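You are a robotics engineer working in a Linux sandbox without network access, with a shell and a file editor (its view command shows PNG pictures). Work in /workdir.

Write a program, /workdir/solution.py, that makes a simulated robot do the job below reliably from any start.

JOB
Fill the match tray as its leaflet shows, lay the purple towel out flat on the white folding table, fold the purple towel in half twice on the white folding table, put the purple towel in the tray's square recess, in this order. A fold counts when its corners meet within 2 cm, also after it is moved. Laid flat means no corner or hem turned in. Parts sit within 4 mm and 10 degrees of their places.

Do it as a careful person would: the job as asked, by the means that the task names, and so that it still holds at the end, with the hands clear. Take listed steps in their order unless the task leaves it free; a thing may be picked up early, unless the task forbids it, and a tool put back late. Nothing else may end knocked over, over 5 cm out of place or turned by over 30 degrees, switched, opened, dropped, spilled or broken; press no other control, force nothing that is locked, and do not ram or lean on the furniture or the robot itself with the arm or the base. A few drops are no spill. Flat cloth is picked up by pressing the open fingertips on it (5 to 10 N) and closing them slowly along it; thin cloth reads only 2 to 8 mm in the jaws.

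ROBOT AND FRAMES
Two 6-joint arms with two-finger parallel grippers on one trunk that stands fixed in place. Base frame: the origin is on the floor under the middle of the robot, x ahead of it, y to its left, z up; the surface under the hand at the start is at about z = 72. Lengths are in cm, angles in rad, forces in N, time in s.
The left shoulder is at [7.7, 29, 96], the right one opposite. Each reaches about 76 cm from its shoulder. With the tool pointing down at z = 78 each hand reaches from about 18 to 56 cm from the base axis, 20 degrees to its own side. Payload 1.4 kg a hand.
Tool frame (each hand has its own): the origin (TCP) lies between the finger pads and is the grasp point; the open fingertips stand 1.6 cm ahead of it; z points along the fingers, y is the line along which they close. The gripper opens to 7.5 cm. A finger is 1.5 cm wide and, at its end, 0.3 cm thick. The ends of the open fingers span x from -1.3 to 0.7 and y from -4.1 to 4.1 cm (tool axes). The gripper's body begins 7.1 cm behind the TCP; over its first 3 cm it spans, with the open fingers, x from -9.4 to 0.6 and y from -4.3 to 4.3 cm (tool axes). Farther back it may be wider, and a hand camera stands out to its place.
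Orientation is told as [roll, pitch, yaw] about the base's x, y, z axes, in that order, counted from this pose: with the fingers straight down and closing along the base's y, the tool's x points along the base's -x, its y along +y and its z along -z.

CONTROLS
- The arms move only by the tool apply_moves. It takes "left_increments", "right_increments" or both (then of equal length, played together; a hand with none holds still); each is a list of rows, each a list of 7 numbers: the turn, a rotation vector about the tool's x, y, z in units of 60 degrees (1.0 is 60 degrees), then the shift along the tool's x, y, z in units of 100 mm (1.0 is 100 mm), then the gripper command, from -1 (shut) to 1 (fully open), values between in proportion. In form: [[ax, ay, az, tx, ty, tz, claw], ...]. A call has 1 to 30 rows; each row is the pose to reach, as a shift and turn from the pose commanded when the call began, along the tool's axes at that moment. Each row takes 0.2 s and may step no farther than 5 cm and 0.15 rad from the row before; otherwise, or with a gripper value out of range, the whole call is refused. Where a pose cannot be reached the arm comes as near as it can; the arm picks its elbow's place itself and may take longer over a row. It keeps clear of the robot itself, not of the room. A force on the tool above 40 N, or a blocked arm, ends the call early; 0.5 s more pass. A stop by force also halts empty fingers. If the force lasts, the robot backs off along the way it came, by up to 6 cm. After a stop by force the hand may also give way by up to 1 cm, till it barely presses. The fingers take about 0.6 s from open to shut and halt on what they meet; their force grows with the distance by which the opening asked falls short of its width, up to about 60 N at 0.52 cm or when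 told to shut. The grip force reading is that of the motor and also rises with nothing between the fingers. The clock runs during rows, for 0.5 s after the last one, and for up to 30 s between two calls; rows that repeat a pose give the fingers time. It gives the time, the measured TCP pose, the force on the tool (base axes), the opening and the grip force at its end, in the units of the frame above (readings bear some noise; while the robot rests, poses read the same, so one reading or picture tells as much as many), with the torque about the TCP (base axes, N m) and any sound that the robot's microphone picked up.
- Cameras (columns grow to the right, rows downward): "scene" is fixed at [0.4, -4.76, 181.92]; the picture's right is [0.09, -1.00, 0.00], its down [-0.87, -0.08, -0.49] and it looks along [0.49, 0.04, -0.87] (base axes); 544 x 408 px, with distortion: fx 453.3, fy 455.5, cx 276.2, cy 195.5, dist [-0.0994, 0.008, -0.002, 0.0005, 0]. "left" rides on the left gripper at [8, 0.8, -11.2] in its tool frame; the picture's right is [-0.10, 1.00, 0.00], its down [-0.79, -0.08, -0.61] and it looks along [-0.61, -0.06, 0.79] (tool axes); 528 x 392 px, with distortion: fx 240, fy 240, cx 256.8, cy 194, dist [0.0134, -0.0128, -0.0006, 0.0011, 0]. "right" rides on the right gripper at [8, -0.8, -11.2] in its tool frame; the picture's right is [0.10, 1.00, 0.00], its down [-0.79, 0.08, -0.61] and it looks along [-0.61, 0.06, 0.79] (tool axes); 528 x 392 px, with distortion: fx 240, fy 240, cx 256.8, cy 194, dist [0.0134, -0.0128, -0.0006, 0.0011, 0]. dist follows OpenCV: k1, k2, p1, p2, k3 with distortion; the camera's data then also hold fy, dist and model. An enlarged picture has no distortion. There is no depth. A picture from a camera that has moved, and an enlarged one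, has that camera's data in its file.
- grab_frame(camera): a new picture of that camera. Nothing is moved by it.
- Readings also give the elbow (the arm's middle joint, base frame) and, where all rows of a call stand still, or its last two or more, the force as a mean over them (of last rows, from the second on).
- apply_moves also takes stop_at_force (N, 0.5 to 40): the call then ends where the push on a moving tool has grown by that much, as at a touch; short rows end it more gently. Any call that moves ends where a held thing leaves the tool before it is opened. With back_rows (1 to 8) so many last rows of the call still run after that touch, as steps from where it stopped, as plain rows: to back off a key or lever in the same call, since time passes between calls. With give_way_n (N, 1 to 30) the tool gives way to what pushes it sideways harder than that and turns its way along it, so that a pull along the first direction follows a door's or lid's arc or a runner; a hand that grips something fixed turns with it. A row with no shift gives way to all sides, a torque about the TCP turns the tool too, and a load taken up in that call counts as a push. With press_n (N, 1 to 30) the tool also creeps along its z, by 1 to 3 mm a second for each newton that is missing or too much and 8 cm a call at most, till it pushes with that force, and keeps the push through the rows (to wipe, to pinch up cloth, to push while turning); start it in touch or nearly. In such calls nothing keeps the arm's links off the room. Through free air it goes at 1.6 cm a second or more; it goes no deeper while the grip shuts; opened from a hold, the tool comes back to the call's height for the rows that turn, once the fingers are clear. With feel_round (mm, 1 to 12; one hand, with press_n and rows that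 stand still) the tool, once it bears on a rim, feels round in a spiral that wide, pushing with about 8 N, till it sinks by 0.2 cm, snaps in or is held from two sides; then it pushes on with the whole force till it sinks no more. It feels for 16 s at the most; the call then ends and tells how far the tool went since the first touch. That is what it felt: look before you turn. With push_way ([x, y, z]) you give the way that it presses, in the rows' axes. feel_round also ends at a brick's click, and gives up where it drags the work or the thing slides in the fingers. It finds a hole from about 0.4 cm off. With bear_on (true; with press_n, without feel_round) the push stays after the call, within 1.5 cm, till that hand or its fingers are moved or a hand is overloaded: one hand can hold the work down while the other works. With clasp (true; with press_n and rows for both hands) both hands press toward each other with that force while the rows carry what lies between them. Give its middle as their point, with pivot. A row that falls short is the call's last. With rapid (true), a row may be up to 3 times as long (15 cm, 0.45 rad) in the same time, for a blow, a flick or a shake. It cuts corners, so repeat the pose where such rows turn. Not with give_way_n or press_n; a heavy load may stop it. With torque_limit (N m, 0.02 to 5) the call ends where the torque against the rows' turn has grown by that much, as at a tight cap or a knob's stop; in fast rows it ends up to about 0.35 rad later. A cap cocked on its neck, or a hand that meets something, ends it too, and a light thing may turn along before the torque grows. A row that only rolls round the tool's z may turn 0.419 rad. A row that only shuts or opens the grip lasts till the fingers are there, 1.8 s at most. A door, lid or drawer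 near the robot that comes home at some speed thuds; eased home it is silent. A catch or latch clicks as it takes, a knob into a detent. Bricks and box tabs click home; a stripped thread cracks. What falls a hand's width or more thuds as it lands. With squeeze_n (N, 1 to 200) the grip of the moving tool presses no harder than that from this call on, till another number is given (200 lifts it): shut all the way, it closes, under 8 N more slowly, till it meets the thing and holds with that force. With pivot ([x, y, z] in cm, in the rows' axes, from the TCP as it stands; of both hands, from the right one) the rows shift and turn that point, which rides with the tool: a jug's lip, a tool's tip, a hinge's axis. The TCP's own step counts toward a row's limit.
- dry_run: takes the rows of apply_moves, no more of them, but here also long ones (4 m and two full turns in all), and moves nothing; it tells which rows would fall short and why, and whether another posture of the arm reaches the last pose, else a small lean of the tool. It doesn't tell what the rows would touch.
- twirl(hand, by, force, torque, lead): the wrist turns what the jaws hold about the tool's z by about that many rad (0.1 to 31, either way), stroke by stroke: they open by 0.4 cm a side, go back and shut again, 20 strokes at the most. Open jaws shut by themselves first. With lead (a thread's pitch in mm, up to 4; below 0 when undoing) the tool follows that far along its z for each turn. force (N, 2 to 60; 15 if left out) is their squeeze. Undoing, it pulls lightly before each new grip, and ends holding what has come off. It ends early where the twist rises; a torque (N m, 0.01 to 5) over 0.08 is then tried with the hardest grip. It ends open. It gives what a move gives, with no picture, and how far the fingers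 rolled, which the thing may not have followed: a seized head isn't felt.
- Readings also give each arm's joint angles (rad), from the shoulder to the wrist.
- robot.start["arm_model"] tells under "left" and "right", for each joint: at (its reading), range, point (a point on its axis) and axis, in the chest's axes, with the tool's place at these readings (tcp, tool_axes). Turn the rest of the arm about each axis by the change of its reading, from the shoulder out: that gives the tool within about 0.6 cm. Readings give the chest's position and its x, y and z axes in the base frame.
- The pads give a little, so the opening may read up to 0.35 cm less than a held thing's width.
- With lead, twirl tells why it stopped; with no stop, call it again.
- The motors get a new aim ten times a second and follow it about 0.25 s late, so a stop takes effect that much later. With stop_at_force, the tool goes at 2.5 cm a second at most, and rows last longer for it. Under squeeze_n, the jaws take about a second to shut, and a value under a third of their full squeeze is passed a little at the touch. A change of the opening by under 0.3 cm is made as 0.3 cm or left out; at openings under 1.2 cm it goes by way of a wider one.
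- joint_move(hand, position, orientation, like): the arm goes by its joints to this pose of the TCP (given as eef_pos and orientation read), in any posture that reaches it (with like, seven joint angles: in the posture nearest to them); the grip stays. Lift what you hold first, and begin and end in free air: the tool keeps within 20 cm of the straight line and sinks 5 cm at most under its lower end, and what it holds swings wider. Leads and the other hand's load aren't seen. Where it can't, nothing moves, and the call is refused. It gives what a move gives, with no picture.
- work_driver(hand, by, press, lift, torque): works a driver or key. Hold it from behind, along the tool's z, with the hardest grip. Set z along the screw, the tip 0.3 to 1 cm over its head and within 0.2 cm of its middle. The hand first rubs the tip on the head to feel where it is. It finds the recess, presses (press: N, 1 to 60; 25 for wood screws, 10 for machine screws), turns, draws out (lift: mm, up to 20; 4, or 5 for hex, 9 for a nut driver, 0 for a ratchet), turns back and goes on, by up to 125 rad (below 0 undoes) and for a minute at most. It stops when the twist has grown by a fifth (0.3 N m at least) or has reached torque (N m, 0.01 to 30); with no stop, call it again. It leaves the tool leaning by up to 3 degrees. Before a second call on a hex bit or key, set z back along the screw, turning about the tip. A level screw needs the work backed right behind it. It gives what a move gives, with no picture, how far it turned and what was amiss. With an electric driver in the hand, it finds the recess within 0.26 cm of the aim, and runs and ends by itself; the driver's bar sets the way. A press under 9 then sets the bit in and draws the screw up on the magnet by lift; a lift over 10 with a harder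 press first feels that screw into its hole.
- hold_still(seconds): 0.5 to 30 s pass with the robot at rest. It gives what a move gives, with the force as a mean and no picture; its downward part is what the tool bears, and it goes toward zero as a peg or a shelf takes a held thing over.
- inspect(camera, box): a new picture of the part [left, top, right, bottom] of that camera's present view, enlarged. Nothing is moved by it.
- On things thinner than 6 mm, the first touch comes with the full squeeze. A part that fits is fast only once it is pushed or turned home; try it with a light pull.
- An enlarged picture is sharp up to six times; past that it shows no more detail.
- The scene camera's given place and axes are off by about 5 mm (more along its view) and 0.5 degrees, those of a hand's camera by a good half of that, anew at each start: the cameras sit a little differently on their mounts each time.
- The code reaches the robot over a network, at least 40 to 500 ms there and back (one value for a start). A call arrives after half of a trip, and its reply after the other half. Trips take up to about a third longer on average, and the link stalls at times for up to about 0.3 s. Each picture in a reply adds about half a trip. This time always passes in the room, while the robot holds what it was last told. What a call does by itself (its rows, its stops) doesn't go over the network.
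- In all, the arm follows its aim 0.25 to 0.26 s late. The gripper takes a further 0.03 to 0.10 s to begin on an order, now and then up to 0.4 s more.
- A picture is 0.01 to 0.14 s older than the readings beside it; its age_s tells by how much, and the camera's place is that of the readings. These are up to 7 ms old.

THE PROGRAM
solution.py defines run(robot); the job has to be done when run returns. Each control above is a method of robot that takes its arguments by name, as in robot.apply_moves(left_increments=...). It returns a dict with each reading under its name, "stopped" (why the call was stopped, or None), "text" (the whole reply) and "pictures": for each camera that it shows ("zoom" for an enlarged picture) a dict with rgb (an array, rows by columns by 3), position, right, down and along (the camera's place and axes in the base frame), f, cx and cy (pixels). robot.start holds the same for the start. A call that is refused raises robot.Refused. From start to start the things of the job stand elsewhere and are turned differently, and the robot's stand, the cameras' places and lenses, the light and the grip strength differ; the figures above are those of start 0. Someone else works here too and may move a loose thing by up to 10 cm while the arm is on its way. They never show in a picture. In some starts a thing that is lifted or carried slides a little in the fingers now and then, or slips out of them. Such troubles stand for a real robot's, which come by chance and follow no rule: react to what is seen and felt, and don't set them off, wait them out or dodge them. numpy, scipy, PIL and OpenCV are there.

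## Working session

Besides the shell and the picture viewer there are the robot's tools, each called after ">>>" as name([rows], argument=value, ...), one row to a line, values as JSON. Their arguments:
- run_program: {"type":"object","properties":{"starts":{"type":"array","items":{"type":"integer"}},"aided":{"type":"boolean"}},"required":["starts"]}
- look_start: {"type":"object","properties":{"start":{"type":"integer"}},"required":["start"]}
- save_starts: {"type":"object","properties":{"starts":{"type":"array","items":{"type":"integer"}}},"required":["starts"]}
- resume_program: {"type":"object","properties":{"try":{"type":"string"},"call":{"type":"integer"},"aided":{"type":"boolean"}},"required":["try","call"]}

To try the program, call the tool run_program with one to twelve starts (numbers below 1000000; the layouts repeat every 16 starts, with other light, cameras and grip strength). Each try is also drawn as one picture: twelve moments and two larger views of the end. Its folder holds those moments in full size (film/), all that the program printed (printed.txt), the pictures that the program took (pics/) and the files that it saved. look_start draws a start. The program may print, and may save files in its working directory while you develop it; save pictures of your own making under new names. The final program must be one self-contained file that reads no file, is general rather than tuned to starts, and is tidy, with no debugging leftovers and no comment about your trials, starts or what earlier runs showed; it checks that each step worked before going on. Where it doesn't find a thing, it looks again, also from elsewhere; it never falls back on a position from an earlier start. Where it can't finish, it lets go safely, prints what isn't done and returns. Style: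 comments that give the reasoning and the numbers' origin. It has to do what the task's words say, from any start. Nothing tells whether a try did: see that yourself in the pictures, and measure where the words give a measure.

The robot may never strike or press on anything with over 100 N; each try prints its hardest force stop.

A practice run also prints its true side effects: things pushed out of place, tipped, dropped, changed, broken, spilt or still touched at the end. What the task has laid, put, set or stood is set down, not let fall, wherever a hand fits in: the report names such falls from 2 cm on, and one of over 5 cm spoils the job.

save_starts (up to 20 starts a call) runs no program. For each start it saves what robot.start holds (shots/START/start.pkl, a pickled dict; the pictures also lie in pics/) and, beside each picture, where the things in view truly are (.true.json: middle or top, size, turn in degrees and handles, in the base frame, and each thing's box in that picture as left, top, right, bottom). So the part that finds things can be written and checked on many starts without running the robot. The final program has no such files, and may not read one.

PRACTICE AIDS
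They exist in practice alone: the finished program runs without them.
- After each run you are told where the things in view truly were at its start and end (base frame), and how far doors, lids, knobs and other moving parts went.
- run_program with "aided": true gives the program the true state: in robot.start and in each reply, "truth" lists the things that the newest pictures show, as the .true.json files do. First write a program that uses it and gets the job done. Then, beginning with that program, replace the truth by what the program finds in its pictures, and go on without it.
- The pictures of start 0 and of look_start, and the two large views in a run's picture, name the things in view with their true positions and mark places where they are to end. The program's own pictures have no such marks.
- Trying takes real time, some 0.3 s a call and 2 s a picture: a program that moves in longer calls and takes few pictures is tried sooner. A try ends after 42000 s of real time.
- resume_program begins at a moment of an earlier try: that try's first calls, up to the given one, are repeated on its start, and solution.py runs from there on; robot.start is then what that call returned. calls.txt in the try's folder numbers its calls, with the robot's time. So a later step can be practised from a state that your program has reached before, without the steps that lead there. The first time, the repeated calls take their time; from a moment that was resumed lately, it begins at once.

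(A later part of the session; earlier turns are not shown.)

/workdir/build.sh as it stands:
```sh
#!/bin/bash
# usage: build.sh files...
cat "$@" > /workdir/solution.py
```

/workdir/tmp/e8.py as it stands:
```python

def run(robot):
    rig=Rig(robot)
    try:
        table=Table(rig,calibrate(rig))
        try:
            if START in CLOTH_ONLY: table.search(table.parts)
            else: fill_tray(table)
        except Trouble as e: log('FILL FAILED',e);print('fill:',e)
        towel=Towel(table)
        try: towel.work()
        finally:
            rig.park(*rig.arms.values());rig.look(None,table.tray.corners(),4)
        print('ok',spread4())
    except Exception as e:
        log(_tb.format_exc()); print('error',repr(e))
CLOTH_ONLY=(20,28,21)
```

```bash
cd /workdir; cat src/40_parts.py
```

```text
# ---------------------------------------------------------------------------------------------- seeing the parts
# In the leaflet's order. Each part has its half width, its height, its colour (hue, spread, least saturation) and the
# prisms that make its outline: half width, lower and upper end, and whether it bears that colour. The prisms were
# fitted to enlarged pictures, so they allow for the rounded rims.

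BALL = 3.075
CHALK = [(1.10, 2.4, 2.68, True), (1.18, 0.03, 2.35, False)]
KINDS = {
    'white ball': (BALL, 2 * BALL, None, []),
    'red ball': (BALL, 2 * BALL, (2, 13, 0.5), []),
    'yellow ball': (BALL, 2 * BALL, (43, 12, 0.33), []),
    'blue chalk': (1.2, 2.7, (209, 18, 0.3), CHALK),
    'green chalk': (1.2, 2.7, (141, 20, 0.28), CHALK),
    'timer': (1.2, 5.0, (24, 10, 0.36), [(1.19, 4.5, 4.97, True), (1.19, 0.03, 0.5, True)]),
    'pick': (0.8, 4.2, (2, 13, 0.36), [(0.79, 3.0, 4.1, True), (0.78, 0.05, 2.9, False)]),
    'shaper': (1.4, 3.0, (43, 12, 0.28), [(1.39, 0.05, 2.92, True)]),
}


def hull_mask(view, points, margin=0.0):
    """The part of a picture that a convex body with these points covers, with a margin in cm."""
    mask = np.zeros(view.rgb.shape[:2], np.uint8)
    if ((points - view.c) @ view.R[:, 2]).max() > 1:
        hull = cv2.convexHull(np.clip(view.project(points), -9000, 9000).round().astype(np.int32))
        cv2.fillConvexPoly(mask, hull, 1)
        if margin:
            cv2.polylines(mask, [hull], True, 1, int(min(2 * margin * view.scale(points.mean(0)), 200)) + 1)
    return mask


def hull_area(pixels):
    """The area and the middle of the convex hull of some pixels."""
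    m = cv2.moments(cv2.convexHull(np.reshape(pixels, (-1, 2)).astype(np.float32)))
    return m['m00'], np.array([m['m10'], m['m01']]) / max(m['m00'], 1e-9)


class Part:
    """A part and what is known of it: its middle and its own axes (z is its upward axis), or None for both."""

    def __init__(self, name):
        self.name = name
        self.half, self.height, self.colour, self.prisms = KINDS[name]
        self.ball, self.square = not self.prisms, HOLES[name][3]
        self.centre = self.axes = None
        self.likeness, self.refuted = 0.0, []
        self.seated = False

    def seat(self, tray):
        """Where its middle belongs. A ball rests on the rim of its hole, the rest on the tray's floor."""
        u, v, size, _ = HOLES[self.name]
        return tray.point(u, v, TRAY_TOP + math.sqrt(BALL ** 2 - size ** 2) if self.ball else TRAY_FLOOR + self.height / 2)

    def tint(self, view):
        if not self.colour:
            return (ramp(view.hsv[..., 1], 0.4, 0.32) * ramp(view.hsv[..., 2], 0.3, 0.4)).astype(np.float32)
        tint = view.tint(*self.colour, 0.12)
        if self.name == 'shaper':   # its top is a dark disc in a brass ring that may glare, so its patches are filled in
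            for blob in cv2.findContours((tint > 0.3).astype(np.uint8), cv2.RETR_EXTERNAL, cv2.CHAIN_APPROX_SIMPLE)[0]:
                if cv2.contourArea(blob) > 0.25 * hull_area(blob)[0]:
                    cv2.fillConvexPoly(tint, cv2.convexHull(blob), 1.0)
        return tint

    def outline(self, eye):
        """The outline in the part's own axes as seen from the point eye, and which of its points are coloured."""
        if self.ball:
            way, share = unit(eye), BALL / norm(eye)
            across = unit(np.cross(way, [0.1, 1.0, 0.2]))
            edges = ring(np.zeros(3), BALL * math.sqrt(1 - share ** 2), 48) @ np.array([across, np.cross(way, across), way])
            edges[0] += way * BALL * share
            return edges, np.ones(48, bool)
        pieces, coloured = [], []
        for half, low, high, tinted in self.prisms:
            low, high = low - self.height / 2, high - self.height / 2
            rim = oblong(np.zeros(3), (half, half), 0.25) if self.square else ring(np.zeros(3), half, 36)
            near = ((eye - rim[0]) * rim[2]).sum(1) > 0
            # On the near side the outline follows the lower rim, on the far side the upper one.
            rim[0, :, 2] = np.where(near == (eye[2] > high), low, high)
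            own = [rim if tinted else rim[:, near]]
            if self.square:
                radius = half * math.sqrt(2) - 0.05
                sides = sorted((toward((i + 0.5) * math.pi / 2) for i in range(4)),
                               key=lambda side: wrap(heading(eye - radius * side) - heading(eye)))[::3]
            else:
                spread = math.acos(min(1.0, half / max(norm(eye[:2]), 1e-6)))
                sides, radius = [toward(heading(eye) + k * spread) for k in (-1, 1)], half
            if norm(eye[:2]) > 3 * half:
                own += [np.array([[at(radius * side, z)], [UP], [side]])
                        for side in sides for z in np.arange(low + 0.2, high - 0.15, 0.2)]
            pieces += own
            coloured += [tinted] * sum(piece.shape[1] for piece in own)
        return np.concatenate(pieces, 1), np.array(coloured)

    def contour(self, view, centre, axes, coloured_only=False):
        """Points on its outline when it lies so."""
        edges, coloured = self.outline((view.c - centre) @ axes)
        return centre + edges[0][coloured | (not coloured_only)] @ axes.T

    def fit(self, view, centre, axes, shift, turn, reaches):
        """Fits the outline to a picture, given how far the guess may be off in shift and turn (3 numbers each).

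        Returns the middle, the axes and how much of the outline fits.
        """
        tint = self.tint(view)
        if self.name in ('red ball', 'yellow ball', 'shaper'):   # a glossy rim mirrors the table and loses its colour
            tint = cv2.dilate(tint, np.ones((2 * round(0.3 * view.scale(centre)) + 1,) * 2, np.uint8))
        x = np.zeros(6)
        spread = np.maximum(np.r_[shift, turn], 1e-4)
        # The plain body is hard to tell from shadows, so it joins in only for the last, short search.
        for stage in reaches[:-1], reaches[-1:]:
            edges, coloured = self.outline((view.c - centre - x[:3]) @ rot(x[3:]) @ axes)
            if len(stage) > 1:
                edges, coloured = edges[:, coloured], coloured[coloured]

            def model(change):
                moved = edges @ (rot(change[3:]) @ axes).T
                moved[0] += centre + change[:3]
                return view, moved

            def contrast(inner, outer, deep):
                step = np.linalg.norm(inner - outer, axis=-1)
                if not self.colour:
                    return 3 * step * (sample(tint, deep) > 0.5)
                paler = np.linalg.norm(outer / (outer.sum(-1, keepdims=True) + 0.1)
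                                       - inner / (inner.sum(-1, keepdims=True) + 0.1), axis=-1)
                return np.where(coloured[:, None], (step + 2 * paler) / 3 * (sample(tint, deep) > 0.4), step)

            x, quality = fit_edges(model, x, spread, stage, contrast)
        return centre + x[:3], rot(x[3:]) @ axes, quality

    def sightings(self, view, blocked):
        """Where a picture may show the part standing on the table: a list of (likeness, middle, yaw)."""
        if not self.colour:
            return self.pale_sightings(view, blocked)
        mask = ((self.tint(view) > 0.5) & (blocked == 0)).astype(np.uint8)
        mask = cv2.morphologyEx(mask, cv2.MORPH_CLOSE, np.ones((3, 3), np.uint8))
        found = []
        for blob in cv2.findContours(mask, cv2.RETR_EXTERNAL, cv2.CHAIN_APPROX_NONE)[0]:
            area, middle = hull_area(blob)
            if area < 8 or view.rays(middle)[2] > -0.3:
                continue
            level = TABLE + self.height / 2
            centre, yaw = view.on_plane(middle, level), 0.0
            if self.square:
                top = view.on_plane(blob[:, 0], TABLE + self.height)[:, :2]
                yaw = cv2.minAreaRect(top.astype(np.float32))[2] * DEG
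            for _ in range(2):
                expected, own = hull_area(view.project(self.contour(view, centre, rot([0, 0, yaw]), True)))
                centre = centre + view.on_plane(middle, level) - view.on_plane(own, level)
            shape = hull_mask(view, self.contour(view, centre, rot([0, 0, yaw]), True))
            covered = cv2.fillConvexPoly(np.zeros_like(shape), cv2.convexHull(blob), 1)
            found.append(((shape & covered).sum() / max((shape | covered).sum(), 1), centre, yaw))
        return found

    def pale_sightings(self, view, blocked):
        """The white ball has no colour to go by, so every place is tried for a round, faint edge with white inside."""
        corners = view.on_plane([(0, 0), (view.size[0], 0), view.size, (0, view.size[1])], TABLE + BALL)
        chart = Chart(np.maximum(corners.min(0)[:2], (10, -75)), np.minimum(corners.max(0)[:2], (75, 75)), 0.3)
        centres = np.c_[chart.xy.reshape(-1, 2), np.full(chart.xy[..., 0].size, TABLE + BALL)]
        pale = self.tint(view) * (blocked == 0)
        centres = centres[sample(pale, view.project(centres)) > 0.5]
        if not len(centres):
            return []
        ways = (centres - view.c) / np.linalg.norm(centres - view.c, axis=1, keepdims=True)
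        across = np.cross(ways, view.R[:, 1])
        across /= np.linalg.norm(across, axis=1, keepdims=True)
        middle = view.project(centres)
        axes = [view.project(centres + BALL * d) - view.project(centres - BALL * d) for d in (across, np.cross(ways, across))]
        blur, logs = max(0.8, 0.12 * view.scale(np.median(centres, 0))), np.log(view.rgb + 0.1)
        detail = cv2.GaussianBlur(logs, (0, 0), blur) - cv2.GaussianBlur(logs, (0, 0), 3 * blur)    # no soft shadows
        gy, gx = np.gradient(detail, axis=(0, 1))
        # The edge's direction at twice its angle, so that it is the same for a light ball and a dark one.
        grain = np.dstack([(gx * gx - gy * gy).sum(-1), (2 * gx * gy).sum(-1)])
        grain /= (gx * gx + gy * gy).sum(-1, keepdims=True) + np.float32(0.003 / blur) ** 2
        score, inside = np.zeros(len(centres)), np.zeros(len(centres))
        for angle in np.arange(32) * math.pi / 16:
            spoke = (axes[0] * math.cos(angle) + axes[1] * math.sin(angle)) / 2
            tx, ty = (axes[1] * math.cos(angle) - axes[0] * math.sin(angle)).T
            a, b = sample(grain, middle + spoke).T
            agreement = (a * (ty * ty - tx * tx) - 2 * b * tx * ty) / (tx * tx + ty * ty)
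            score += agreement * abs(agreement) / 32
            inside += (sample(pale, middle + 0.7 * spoke) + sample(pale, middle + 0.25 * spoke)) / 64
        score *= ramp(inside, 0.6, 0.9)
        found = []
        for _ in range(3):
            best, place = score.max(), centres[score.argmax()]
            score[np.linalg.norm(centres - place, axis=1) < BALL] = 0
            if best > 0.3:
                centre, _, quality = self.fit(view, place, np.eye(3), [0.5, 0.5, 0.3], [0, 0, 0], (0.5, 0.3, 0.15))
                found.append(((best + quality) / 2, centre, 0.0))
        return found
```

```bash
cd /workdir; cat src/50_fill.py
```

```text
# ------------------------------------------------------------------------------------- what stands on the table

# The robot's own shelf, measured in side views, and the 7 mm that the robot keeps from it.
SHELF = np.array([[-9.0, -46.0, 80.8], [16.7, 46.0, 88.9]])
LEAFLET = 28.0      # the leaflet's foot lies this far along the tray from its middle, and it leans away from there


@functools.cache
def gripper_points(arm, opening):
    """Points all over the outside of the fingers, the gripper's body, the wrist and the camera, in the tool's axes."""
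    points = []
    for z in np.arange(TIP, FINGER[-1, 0], -0.75):
        low, high, thick = (np.interp(-z, -FINGER[:, 0], FINGER[:, i]) for i in (1, 2, 3))
        points += [(x, sign * (opening / 2 + y), z) for x in np.linspace(low, high, 2 + int((high - low) / 1.5))
                   for y in (0, thick) for sign in (-1, 1)]
    points += itertools.product(np.linspace(-9.4, 0.7, 5), np.linspace(-5, 5, 5), (-6.5, -9.0))
    points += [(-4.4 + 3.6 * d[0], 3.6 * d[1], z) for d in ring(np.zeros(3), 1, 8)[0] for z in (-12, -16, -20)]
    points += [(x, 0, -11.8) for x in (1, 3, 5)]
    points += itertools.product((7.2, 10.4), np.sign(arm.eye[1]) * 0.8 + np.array([-1.6, 1.6]), (-10.5, -13.7))
    return np.array(points)


def outside_box(points, low, high):
    return np.linalg.norm(np.maximum(np.maximum(low - points, points - high), 0), axis=-1)


class Table:
    """The tray, the parts and the towel, as last seen."""

    def __init__(self, rig, tray):
        self.rig, self.tray, self.first_tray = rig, tray, tray
        self.parts = [Part(name) for name in KINDS]
        self.towel = np.zeros((0, 2))
        self.chart = self.room = None

    def holds(self, place):
        """Whether a place is in front of the robot and of the leaflet, and within either arm's reach."""
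        return (place[0] > 12 and self.first_tray.local(place)[0] < LEAFLET
                and min(norm((place - shoulder)[:2]) for shoulder in SHOULDER.values()) < 72)

    def covered(self, view, parts, margin=0.25):
        """Where the robot or one of these parts covers a picture."""
        mask = view.hidden.copy()
        for part in parts:
            if part.centre is not None:
                mask |= hull_mask(view, part.contour(view, part.centre, part.axes), margin)
        return mask

    def note(self, view):
        """Takes in where a picture shows the parts that are not in the tray yet."""
        corners = self.tray.corners()
        tray = hull_mask(view, np.r_[corners, corners - 1.8 * UP], 0.7)
        for part in sorted(self.parts, key=lambda part: not (part.ball and part.colour)):
            if part.seated:
                continue
            # A sliver of a ball has the colour of the pick or the shaper; wood and felt have those of three parts.
            others = [other for other in self.parts if other is not part and (other.seated or other.ball and other.colour)]
            blocked = self.covered(view, others, 0.5)
            if part.name in ('green chalk', 'timer', 'shaper'):
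                blocked |= tray
            for likeness, centre, yaw in sorted(part.sightings(view, blocked), key=lambda seen: -seen[0]):
                if likeness > 0.45 and self.holds(centre) and all(norm(centre - no) > 1.5 for no in part.refuted):
                    same = part.centre is not None and norm(centre - part.centre) < 3
                    if likeness > min(part.likeness - 0.1 * same, 0.7):
                        part.centre, part.axes, part.likeness = centre, rot([0, 0, yaw]), likeness
                    break

    def overview(self):
        """Parks the arms and takes in the table from the scene camera, with the towel and the bare ground."""
        rig = self.rig
        area = np.array([self.tray.point(u, v, TABLE) for u in (-20, LEAFLET) for v in (10, 52)])
        rig.park(*rig.arms.values(), clear=area)
        whole = rig.look()
        self.chart, self.room = bare_table(whole)
        self.towel = self.chart.xy[::3, ::3][self.chart.draw(whole, purple(whole), TABLE + 1.5)[::3, ::3] > 0.5]
        self.note(rig.look(None, area, 2.0))
        return whole

    def search(self, wanted):
        """Looks from one place after another until all the wanted parts have been seen clearly."""
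        def found():
            return all(part.likeness > 0.6 for part in wanted)

        whole = self.overview()
        if not found():
            self.note(whole)
        for u, v in (-9, 25), (10, 25), (-9, 43), (12, 43), (-5, 0), (10, 0), (0, 62):
            views = self.views_of(self.tray.point(u, v, TABLE))
            while not found() and (view := next(views, None)):
                self.note(view)

    @staticmethod
    def lookout(arm, target, distance):
        """The pose, as upright as the arm allows, from which a hand's camera shows a place; or None."""
        poses = (vantage(arm, target, heading(target - SHOULDER[arm.side]) + turn * DEG, tilt * DEG, distance)
                 for turn in (0, 30, -30) for tilt in (0, 8, 15, 25, 35))
        return next(((p, R) for p, R in poses if arm.slack(p, R) > 0.1 and p[0] > 22 and p[2] > 84
                     and (p + R @ arm.eye)[2] > 94), None)

    def views_of(self, target, distance=34, margin=None):
        """Yields a picture of a place from each hand that can get one, the nearer arm first."""
        for arm in sorted(self.rig.arms.values(), key=lambda arm: norm(target - SHOULDER[arm.side])):
            pose = self.lookout(arm, target, distance)
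            if pose:
                self.rig.go(arm, *pose, OPEN)
                yield self.rig.look(arm, margin and [target], margin)

    def clearance(self, points, skip=None, ground=True):
        """How near some points come to the parts (but skip), the shelf, the leaflet and, with ground, tray and table."""
        u, v, z = self.first_tray.local(points).T
        gaps = [outside_box(points, *SHELF), np.maximum(LEAFLET + 0.6 * (z - TABLE) - u, abs(v - 10) - 24)]
        if ground:
            half = np.array([*TRAY_HALF, 0])
            gaps += [z - TABLE - 0.3, outside_box(self.tray.local(points), -half, half + TRAY_TOP * UP)]
        for part in self.parts:
            if part is not skip and part.centre is not None:
                own = (points - part.centre) @ part.axes
                if part.ball:
                    gaps.append(np.linalg.norm(own, axis=1) - BALL)
                else:
                    beside = np.hypot(own[:, 0], own[:, 1]) - part.half * (1.3 if part.square else 1)
                    gaps.append(np.hypot(np.maximum(beside, 0), np.maximum(abs(own[:, 2]) - part.height / 2, 0)))
        return min(gap.min() for gap in gaps)

    def measure_tray(self, view, carried=(), reaches=(0.6, 0.35, 0.2, 0.12)):
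        """Fits the tray in a hand's picture, leaving out what the parts hide. Returns the fitted view, or None."""
        view = copy.copy(view)
        view.hidden = self.covered(view, [part for part in self.parts if part.seated] + list(carried), 0.35)
        fitted, quality = self.tray.fit(view, 0.006, 0.4, reaches)
        return fitted if quality > 0.55 else None

    def update_tray(self, arm, carried=()):
        """Finds the tray again from above, also if it has been moved; the parts in it go along."""
        for attempt in range(3):
            view = self.rig.look(arm)
            fitted = self.measure_tray(view, carried, (1.0, 0.6, 0.35, 0.2))
            tray = self.tray.as_seen(view, fitted) if fitted else Tray.spot(self.rig.look() if attempt else view, self.tray)
            if tray:
                self.tray = tray
                for part in self.parts:
                    if part.seated:
                        part.centre, part.axes = part.seat(tray), tray.axes
            if fitted:
                return
        raise Trouble('the tray could not be found again')


# ---------------------------------------------------------------------------------------------- filling the tray

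TILTS = (-38, -30, -20, -10, 0, 8, 15, 22, 28, 34)    # degrees
LEAN = 14 * DEG     # a part goes into its pocket leaning so, which puts its low edge 4 to 8 mm ahead of the high one
SQUEEZE = 30.0      # N; some ten times a ball's weight, and gentle enough for the chalk's card box


def width_in(part, axes, R):
    """How wide a part is between the jaws."""
    return 2 * part.half * (abs(R[:, 1] @ axes[:, :2]).sum() if part.square else 1)


def jaws_for(part, axes, R):
    """The opening that takes a part in with 8 mm to spare on each side."""
    return min(OPEN, width_in(part, axes, R) + 1.6)


def hand_for(part, centre, R):
    """Where the TCP must be to hold an upright part or a ball with its middle there."""
    if part.ball:
        return centre - R @ [-0.3, 0, 0.5]
    # The fingertips take the top 1.2 to 2.2 cm only, so that they stay above the tray when the part is down in it.
    depth = min(part.height - 2.05, 1.6)
    return centre + (part.height / 2 - depth) * UP - R @ [0, 0, 1.2]


def hover_for(part, R):
    """The step from a grasp up to where the hand waits and looks, with the fingertips 2 cm over the part."""
    return (6.5 if part.ball else 4.0) * way_up(R)


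def best_lean(table, arm, part, seat, R, body):
    """The side toward which a held part can best lean as it enters its pocket, as (room, slack, direction).

    It leans along the jaws, where its place in the hand is least well known; chalk leans onto a corner.
    """
    options, foot = [], at(seat, TRAY_FLOOR)
    for turn in (45, -45, 135, -135) if part.square else (0, 180):
        low = toward(hand_yaw(R) + turn * DEG)
        lean, p = rot(LEAN * np.cross(UP, low)), hand_for(part, seat, R)
        options.append((table.clearance(at(seat, TRAY_TOP - 0.4) + (p + body @ R.T - foot) @ lean.T, part, False),
                        arm.slack(at(seat, TRAY_TOP) + lean @ (p - foot), lean @ R), low))
    return max(options, key=lambda option: min(option[0], 1.1, 6 * option[1] - 0.1) + 0.3 * R[:, 2] @ option[2])


def attitudes(part, centre, axes, askew):
    """The hand's axes that could hold a part, as (extra cost, tilt, axes). With askew, chalk is taken by its edges too."""
    for turn, tilt in itertools.product(range(0, 360, 15), TILTS):
        R = attitude(heading(axes[:, 0]) + turn * DEG, tilt * DEG)
        if not part.square or turn % 90 == 0:
            yield 0.0, tilt, R
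        elif askew:
            yield 1.5, tilt, R
        if part.ball and centre[0] < 26 and tilt in (-20, 0, 15, 28):
            for lean in 15, 27, 39:     # a ball near the shelf is also taken with the hand leaning out
                yield lean / 80, tilt, rot([0, lean * DEG, 0]) @ R


def stances(table, arm, part, centre, axes, seating=False, askew=False):
    """The ways in which an arm can hold a part at a place, as (cost, tilt, axes of the hand), the best first."""
    radial, result = heading(centre - SHOULDER[arm.side]), []
    for cost, tilt, R in attitudes(part, centre, axes, askew):
        p, hover = hand_for(part, centre, R), hover_for(part, R)
        slack = min(arm.slack(p, R), arm.slack(p + hover, R))
        if slack < 0.04:
            continue
        shape = gripper_points(arm, round(jaws_for(part, axes, R) - 0.7 * seating, 1))
        body = p + shape @ R.T
        room = min(table.clearance(body, part, not seating), table.clearance(np.r_[body + hover / 2, body + hover], part))
        if seating and not part.ball:
            room, slack = map(min, (room, slack), best_lean(table, arm, part, centre, R, shape))
        if room < 0.25 or slack < 0.04:
            continue
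        sight = np.linspace(centre, p + R @ arm.eye + (0 if seating else hover), 12)[2:]
        towel = np.linalg.norm(table.towel[:, None] - body[shape[:, 2] > 0, :2], axis=-1).min(initial=9)
        result.append((cost + 0.035 * abs(tilt - 10) + 0.08 * seating * max(0, tilt - 20) + 0.25 * abs(wrap(heading(-R[:, 0]) - radial))
                       + 4 * max(0, 0.3 - slack) + 2 * max(0, 1.1 - room) + 0.4 * max(0, 2.5 - towel)
                       + 0.6 * max(0, 1.3 - table.clearance(sight, part, False)), tilt, R))
    return sorted(result, key=lambda stance: stance[0])


def best_move(table, part, start, goal, seating):
    """The cheapest way to carry a part from start to goal, each (middle, axes).

    An upright part must keep its lean in the jaws, so the hand needs the same tilt at both ends.
    Returns (cost, arm, axes of the hand at the start, axes of the hand at the goal), or None.
    """
    options = []
    for arm in table.rig.arms.values():
        puts = stances(table, arm, part, *goal, seating)
        takes = stances(table, arm, part, *start, askew=not seating) if puts else []
        for tilt in TILTS:
            take = next((stance for stance in takes if stance[1] == tilt), None)
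            put = next((stance for stance in puts if part.ball or stance[1] == tilt), None)
            if take and put:
                options.append((take[0] + put[0], arm, take[2], put[2]))
    return min(options, key=lambda option: option[0], default=None)


def plan(table, part):
    """How to take a part to its seat, or else to a free place from which that can be done.

    Returns (cost, arm, axes of the hand at the start, axes of the hand at the goal, the free place or None), or None.
    """
    start, seat = (part.centre, part.axes), (part.seat(table.tray), table.tray.axes)
    direct = best_move(table, part, start, seat, True)
    options = [(*direct, None)] if direct else []
    if direct and (direct[0] < 3.5 or part.ball):
        return options[0]
    places = [at(xy, TABLE + part.height / 2) for xy in table.chart.xy[::6, ::6][table.room[::6, ::6] > 3.5]]
    places = [place for place in places if table.holds(place) and place[0] > 27 and table.tray.local(place)[1] > 15
              and table.clearance(place[None], part, False) > 5]
    places.sort(key=lambda place: max(norm(place - seat[0]), norm(place - part.centre)) + place[0] / 2)
    for place in places[:24:4]:
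        goal = place, rot([0, 0, heading(place - SHOULDER['right'])])
        first = best_move(table, part, start, goal, False)
        onward = first and best_move(table, part, goal, seat, True)
        if onward:
            options.append((first[0] + onward[0] + 1, *first[1:], place))
        if len(options) >= 3:
            break
    return min(options, key=lambda option: option[0], default=None)


def close_look(table, arm, part):
    """Measures a part twice from the hand that hovers over it. Returns whether it lies still, where it was expected."""
    def fit(view, guess):
        on_rest = 0.4 if part.ball else 0.005   # a ball may lie 7 mm higher, on its rest
        return part.fit(view, at(guess, TABLE + part.height / 2), part.axes, [1, 1, on_rest],
                        [0, 0, 0.3 * part.square], (0.9, 0.5, 0.25, 0.12))

    expected, part.likeness = part.centre, 0.0
    whole = table.rig.look(arm)
    table.note(whole)
    if norm((part.centre - expected)[:2]) > 1.8:
        return False
    first = fit(whole, part.centre)[0]
    centre, axes, quality = fit(table.rig.look(arm, [first], part.height / 2 + 2.0), first)
    if quality < (0.25 if part.likeness > 0.45 else 0.5):
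        part.refuted.append(expected)
        part.centre, part.likeness = None, 0.0
        return False
    part.centre, part.axes, part.likeness = centre, axes, 0.9
    return norm((centre - first)[:2]) < 0.8


def take_part(table, arm, part, R):
    """Picks a part up. Returns its pose in the tool's axes, or None if it has to be looked for again."""
    rig, hover, opening, before = table.rig, hover_for(part, R), jaws_for(part, part.axes, R), part.axes
    if rig.go(arm, hand_for(part, part.centre, R) + hover, R, opening) or not close_look(table, arm, part):
        return None
    if part.square:
        turn = wrap(heading(part.axes[:, 0]) - heading(before[:, 0]), math.pi / 2)
        if abs(turn) > 12 * DEG:
            return None
        R = rot([0, 0, turn]) @ R
    p = hand_for(part, part.centre, R)
    if rig.move({arm: arm.path((p + 0.7 * hover, R), (p, R), step=1.3, rows=2)}):
        return None
    rig.settle(arm, p, R)
    p, R, _ = arm.pose
    hold = (part.centre - p) @ R * [1, 0, 1], R.T @ part.axes
    rig.grip({arm: 0.0}, 2, squeeze_n=SQUEEZE)
    if not holding(arm, part) or rig.move({arm: arm.path((p + 0.4 * hover, R), step=1.0)}) or not holding(arm, part):
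        let_go(rig, arm, opening, hover)
        return None
    return hold


def holding(arm, part):
    """Whether the jaws are as far apart as the part is wide; the pads give by up to 3.5 mm."""
    return 2 * part.half - 0.5 < arm.gap < 2 * part.half * (1.42 if part.square else 1) + 0.3


def let_go(rig, arm, opening, step):
    rig.grip({arm: opening})
    p, R, _ = arm.pose
    rig.move({arm: arm.path((p + step, R), step=1.6)})
    rig.renew(arm)


def upright(part, hold, R, axes):
    """The tool's axes, turned a little so that the held part stands upright and, if square, square to these axes."""
    if part.ball:
        return R
    R = rot(np.cross(R @ hold[1][:, 2], UP)) @ R
    if part.square:
        R = rot([0, 0, wrap(heading(axes[:, 0]) - heading(R @ hold[1][:, 0]), math.pi / 2)]) @ R
    return R


def sight_seat(table, arm, part, hold):
    """Where a held part's pocket is, as this hand sees it in one enlarged picture: its mouth and its axes."""
    mouth = at(part.seat(table.tray), TRAY_TOP)
    p, R, _ = arm.pose
    part.centre, part.axes = p + R @ hold[0], R @ hold[1]
    view = table.rig.look(arm, [mouth, part.centre], 5.0)
    fitted = table.measure_tray(view, [part]) or view
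    # The part too was placed by where its ray met a level plane, so an error in the hand's height cancels.
    return view.on_plane(fitted.project(mouth), TRAY_TOP), view.R @ fitted.R.T @ table.tray.axes


def seat_ball(table, arm, part, hold, R):
    """Lowers a ball into its hole, where it has 2 cm of room and centres itself. Returns whether it got there."""
    p = part.seat(table.tray) - R @ hold[0]
    return not table.rig.move({arm: arm.path((p + 2 * UP, R), step=2.0) + glide((p + 2 * UP, R, 0), (p, R, 0), 0.5)})


def seat_in_pocket(table, arm, part, hold, R, miss):
    """Puts a held part into its pocket; miss (cm) shifts the first touch. Returns whether it reached the floor.

    A pocket is only 1 mm wider on each side, less than the joints' friction lets the arm aim. So the part leans, dips
    its low edge in well clear of the wall, is pushed against that wall, which lines it up, and is righted as it sinks.
    The pushes are 2 to 4 N: more than the joints' friction, less than what would slide the tray.
    """
    rig = table.rig
    mouth, axes = at(part.seat(table.tray), TRAY_TOP), table.tray.axes
    low = best_lean(table, arm, part, part.seat(table.tray), R, gripper_points(arm, arm.gap + 0.9))[2]
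    aside, foot = np.cross(UP, low), hold[0] - part.height / 2 * hold[1][:, 2]
    start = (miss[0] - 0.65) * low + miss[1] * aside

    def pose(place, lean):
        """The tool's pose with the middle of the part's foot at that place."""
        leaning = rot(lean * aside) @ upright(part, hold, R, axes)
        return place - leaning @ foot, leaning

    def where():
        return arm.pose[0] + arm.pose[1] @ foot

    def push(step, lean, *forces):
        """Moves the foot on by a step, if nothing holds it, with these forces (toward the low side, aside, down)."""
        goal = pose(where() + step, lean)
        rig.move({arm: arm.path(*[arm.pushing(*goal, np.array([low, aside, -UP]).T @ force) for force in forces],
                                step=0.6, rows=2)}, touching=True)
        return where()[2] - TRAY_TOP

    if rig.move({arm: arm.path(pose(mouth + start + 1.5 * UP, LEAN), step=1.6, rows=2)}):
        return False
    mouth, axes = sight_seat(table, arm, part, hold)
    rig.move({arm: arm.path(pose(mouth + start + 0.8 * UP, LEAN), pose(mouth + start + 0.1 * UP, LEAN), step=0.4, rows=2)},
             touching=True)
    touch = push(-0.1 * UP, LEAN, (0, 0, 1.5))
    push(0.5 * low, LEAN, (1.0, 0, 2.5), (2.5, 0, 2.5))
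    push(0.2 * low, LEAN, (2.5, 2, 2.5), (2.5, -2, 2.5), (2.5, 0, 2.5))
    height = push(-0.3 * UP, 0.0, (1.5, 0, 3))
    for _ in range(3):
        before = height
        if height > TRAY_FLOOR - TRAY_TOP + 0.15:
            height = push(-0.2 * UP, 0.0, (0, 2, 3.5), (-2, 0, 3.5), (0, -2, 3.5), (2, 0, 3.5), (0, 0, 4))
        if height > before - 0.15:
            break
    # The floor is 1.4 cm under the rim. A part that has slid in the jaws still shows that drop after its first touch.
    seated = height < -0.8 or height < touch - 1.05
    if seated:
        push(0 * UP, 0.0, (0, 0, 1))
    return seated


def check_seated(table, view, part):
    """Whether a picture shows a part in its seat. A pocket leaves no choice of place, so it only has to be still there."""
    part.centre, part.axes = part.seat(table.tray), table.tray.axes
    fitted = table.measure_tray(view, [part]) or view
    if part.ball:
        centre, _, quality = part.fit(fitted, part.centre, part.axes, [0.5, 0.5, 0.05], [0, 0, 0], (0.5, 0.3, 0.15))
        part.seated = quality > 0.35 and norm((centre - part.centre)[:2]) < 0.6
    else:
        top = ring(at(part.centre, TRAY_FLOOR + part.height), 0.7 * part.half, 12)[0]
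        part.seated = sample(part.tint(view), fitted.project(top)).mean() > 0.5
    return part.seated


def set_down(table, arm, part, hold, centre, R):
    """Stands a held part on the table."""
    rig = table.rig
    R = upright(part, hold, R, R @ hold[1])
    p = centre - R @ hold[0]
    rig.go(arm, p + 2 * UP, R)
    rig.move({arm: arm.path((p - 0.1 * UP, R), step=0.5)}, touching=True)
    part.centre, part.axes = arm.pose[0] + arm.pose[1] @ hold[0], rot([0, 0, heading(R @ hold[1][:, 0])])
    let_go(rig, arm, min(OPEN, arm.gap + 1.4), hover_for(part, R))


def fetch(table, part):
    """One attempt to bring a part nearer to its seat. Returns False if there is none to make."""
    for _ in range(2):
        if part.centre is None:
            table.search([part])
        if part.centre is None:
            part.refuted.clear()
    move = part.centre is not None and plan(table, part)
    if move:
        carry_part(table, part, *move[1:])
    return bool(move)


def carry_part(table, part, arm, R_take, R_put, place):
    """Picks a part up and seats it or, given a place, stands it there. One that won't go in is put back."""
    rig = table.rig
    hold = take_part(table, arm, part, R_take)
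    if hold is None:
        return
    if place is not None:
        set_down(table, arm, part, hold, place, R_put)
        return
    origin = part.centre
    for miss in (0, 0), (-0.5, 0.25), (0.45, -0.25), (0, 0):
        rig.go(arm, at(hand_for(part, part.seat(table.tray), R_put), 85.0), R_put)
        if not holding(arm, part):
            part.centre, part.likeness = None, 0.0
            return
        p, R, _ = arm.pose
        part.centre, part.axes = p + R @ hold[0], R @ hold[1]
        table.update_tray(arm, [part])
        if seat_ball(table, arm, part, hold, R_put) if part.ball else seat_in_pocket(table, arm, part, hold, R_put, miss):
            let_go(rig, arm, min(OPEN, arm.gap + 1.0), 1.2 * hover_for(part, R_put))
            seat = part.seat(table.tray)
            views = itertools.chain([rig.look(arm, [seat], 6.0)], table.views_of(seat, 30, 12))
            if not any(check_seated(table, view, part) for view in views):
                part.centre, part.likeness = None, 0.0
            return
    set_down(table, arm, part, hold, origin, R_take)


def fill_tray(table):
    """Goes through the leaflet's steps. Within a step, a part that its neighbour shuts in waits for that neighbour."""
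    table.search(table.parts)
    for step in table.parts[:3], table.parts[3:5], table.parts[5:]:
        for _ in range(5 * len(step)):
            if not any(fetch(table, part) for part in step if not part.seated):
                break
        for part in step:
            if not part.seated:
                raise Trouble(f'the {part.name} is not in its place')
```

```bash
cd /workdir; ./build.sh src/[1-8]0_*.py src/dev2.py tmp/hooks.py tmp/e8.py; python -c "import solution"; df -h /workdir | tail -1; du -sh runs
```

```text
/dev/vda        252G  2.7G   79G   4% /
1.3G	runs
```

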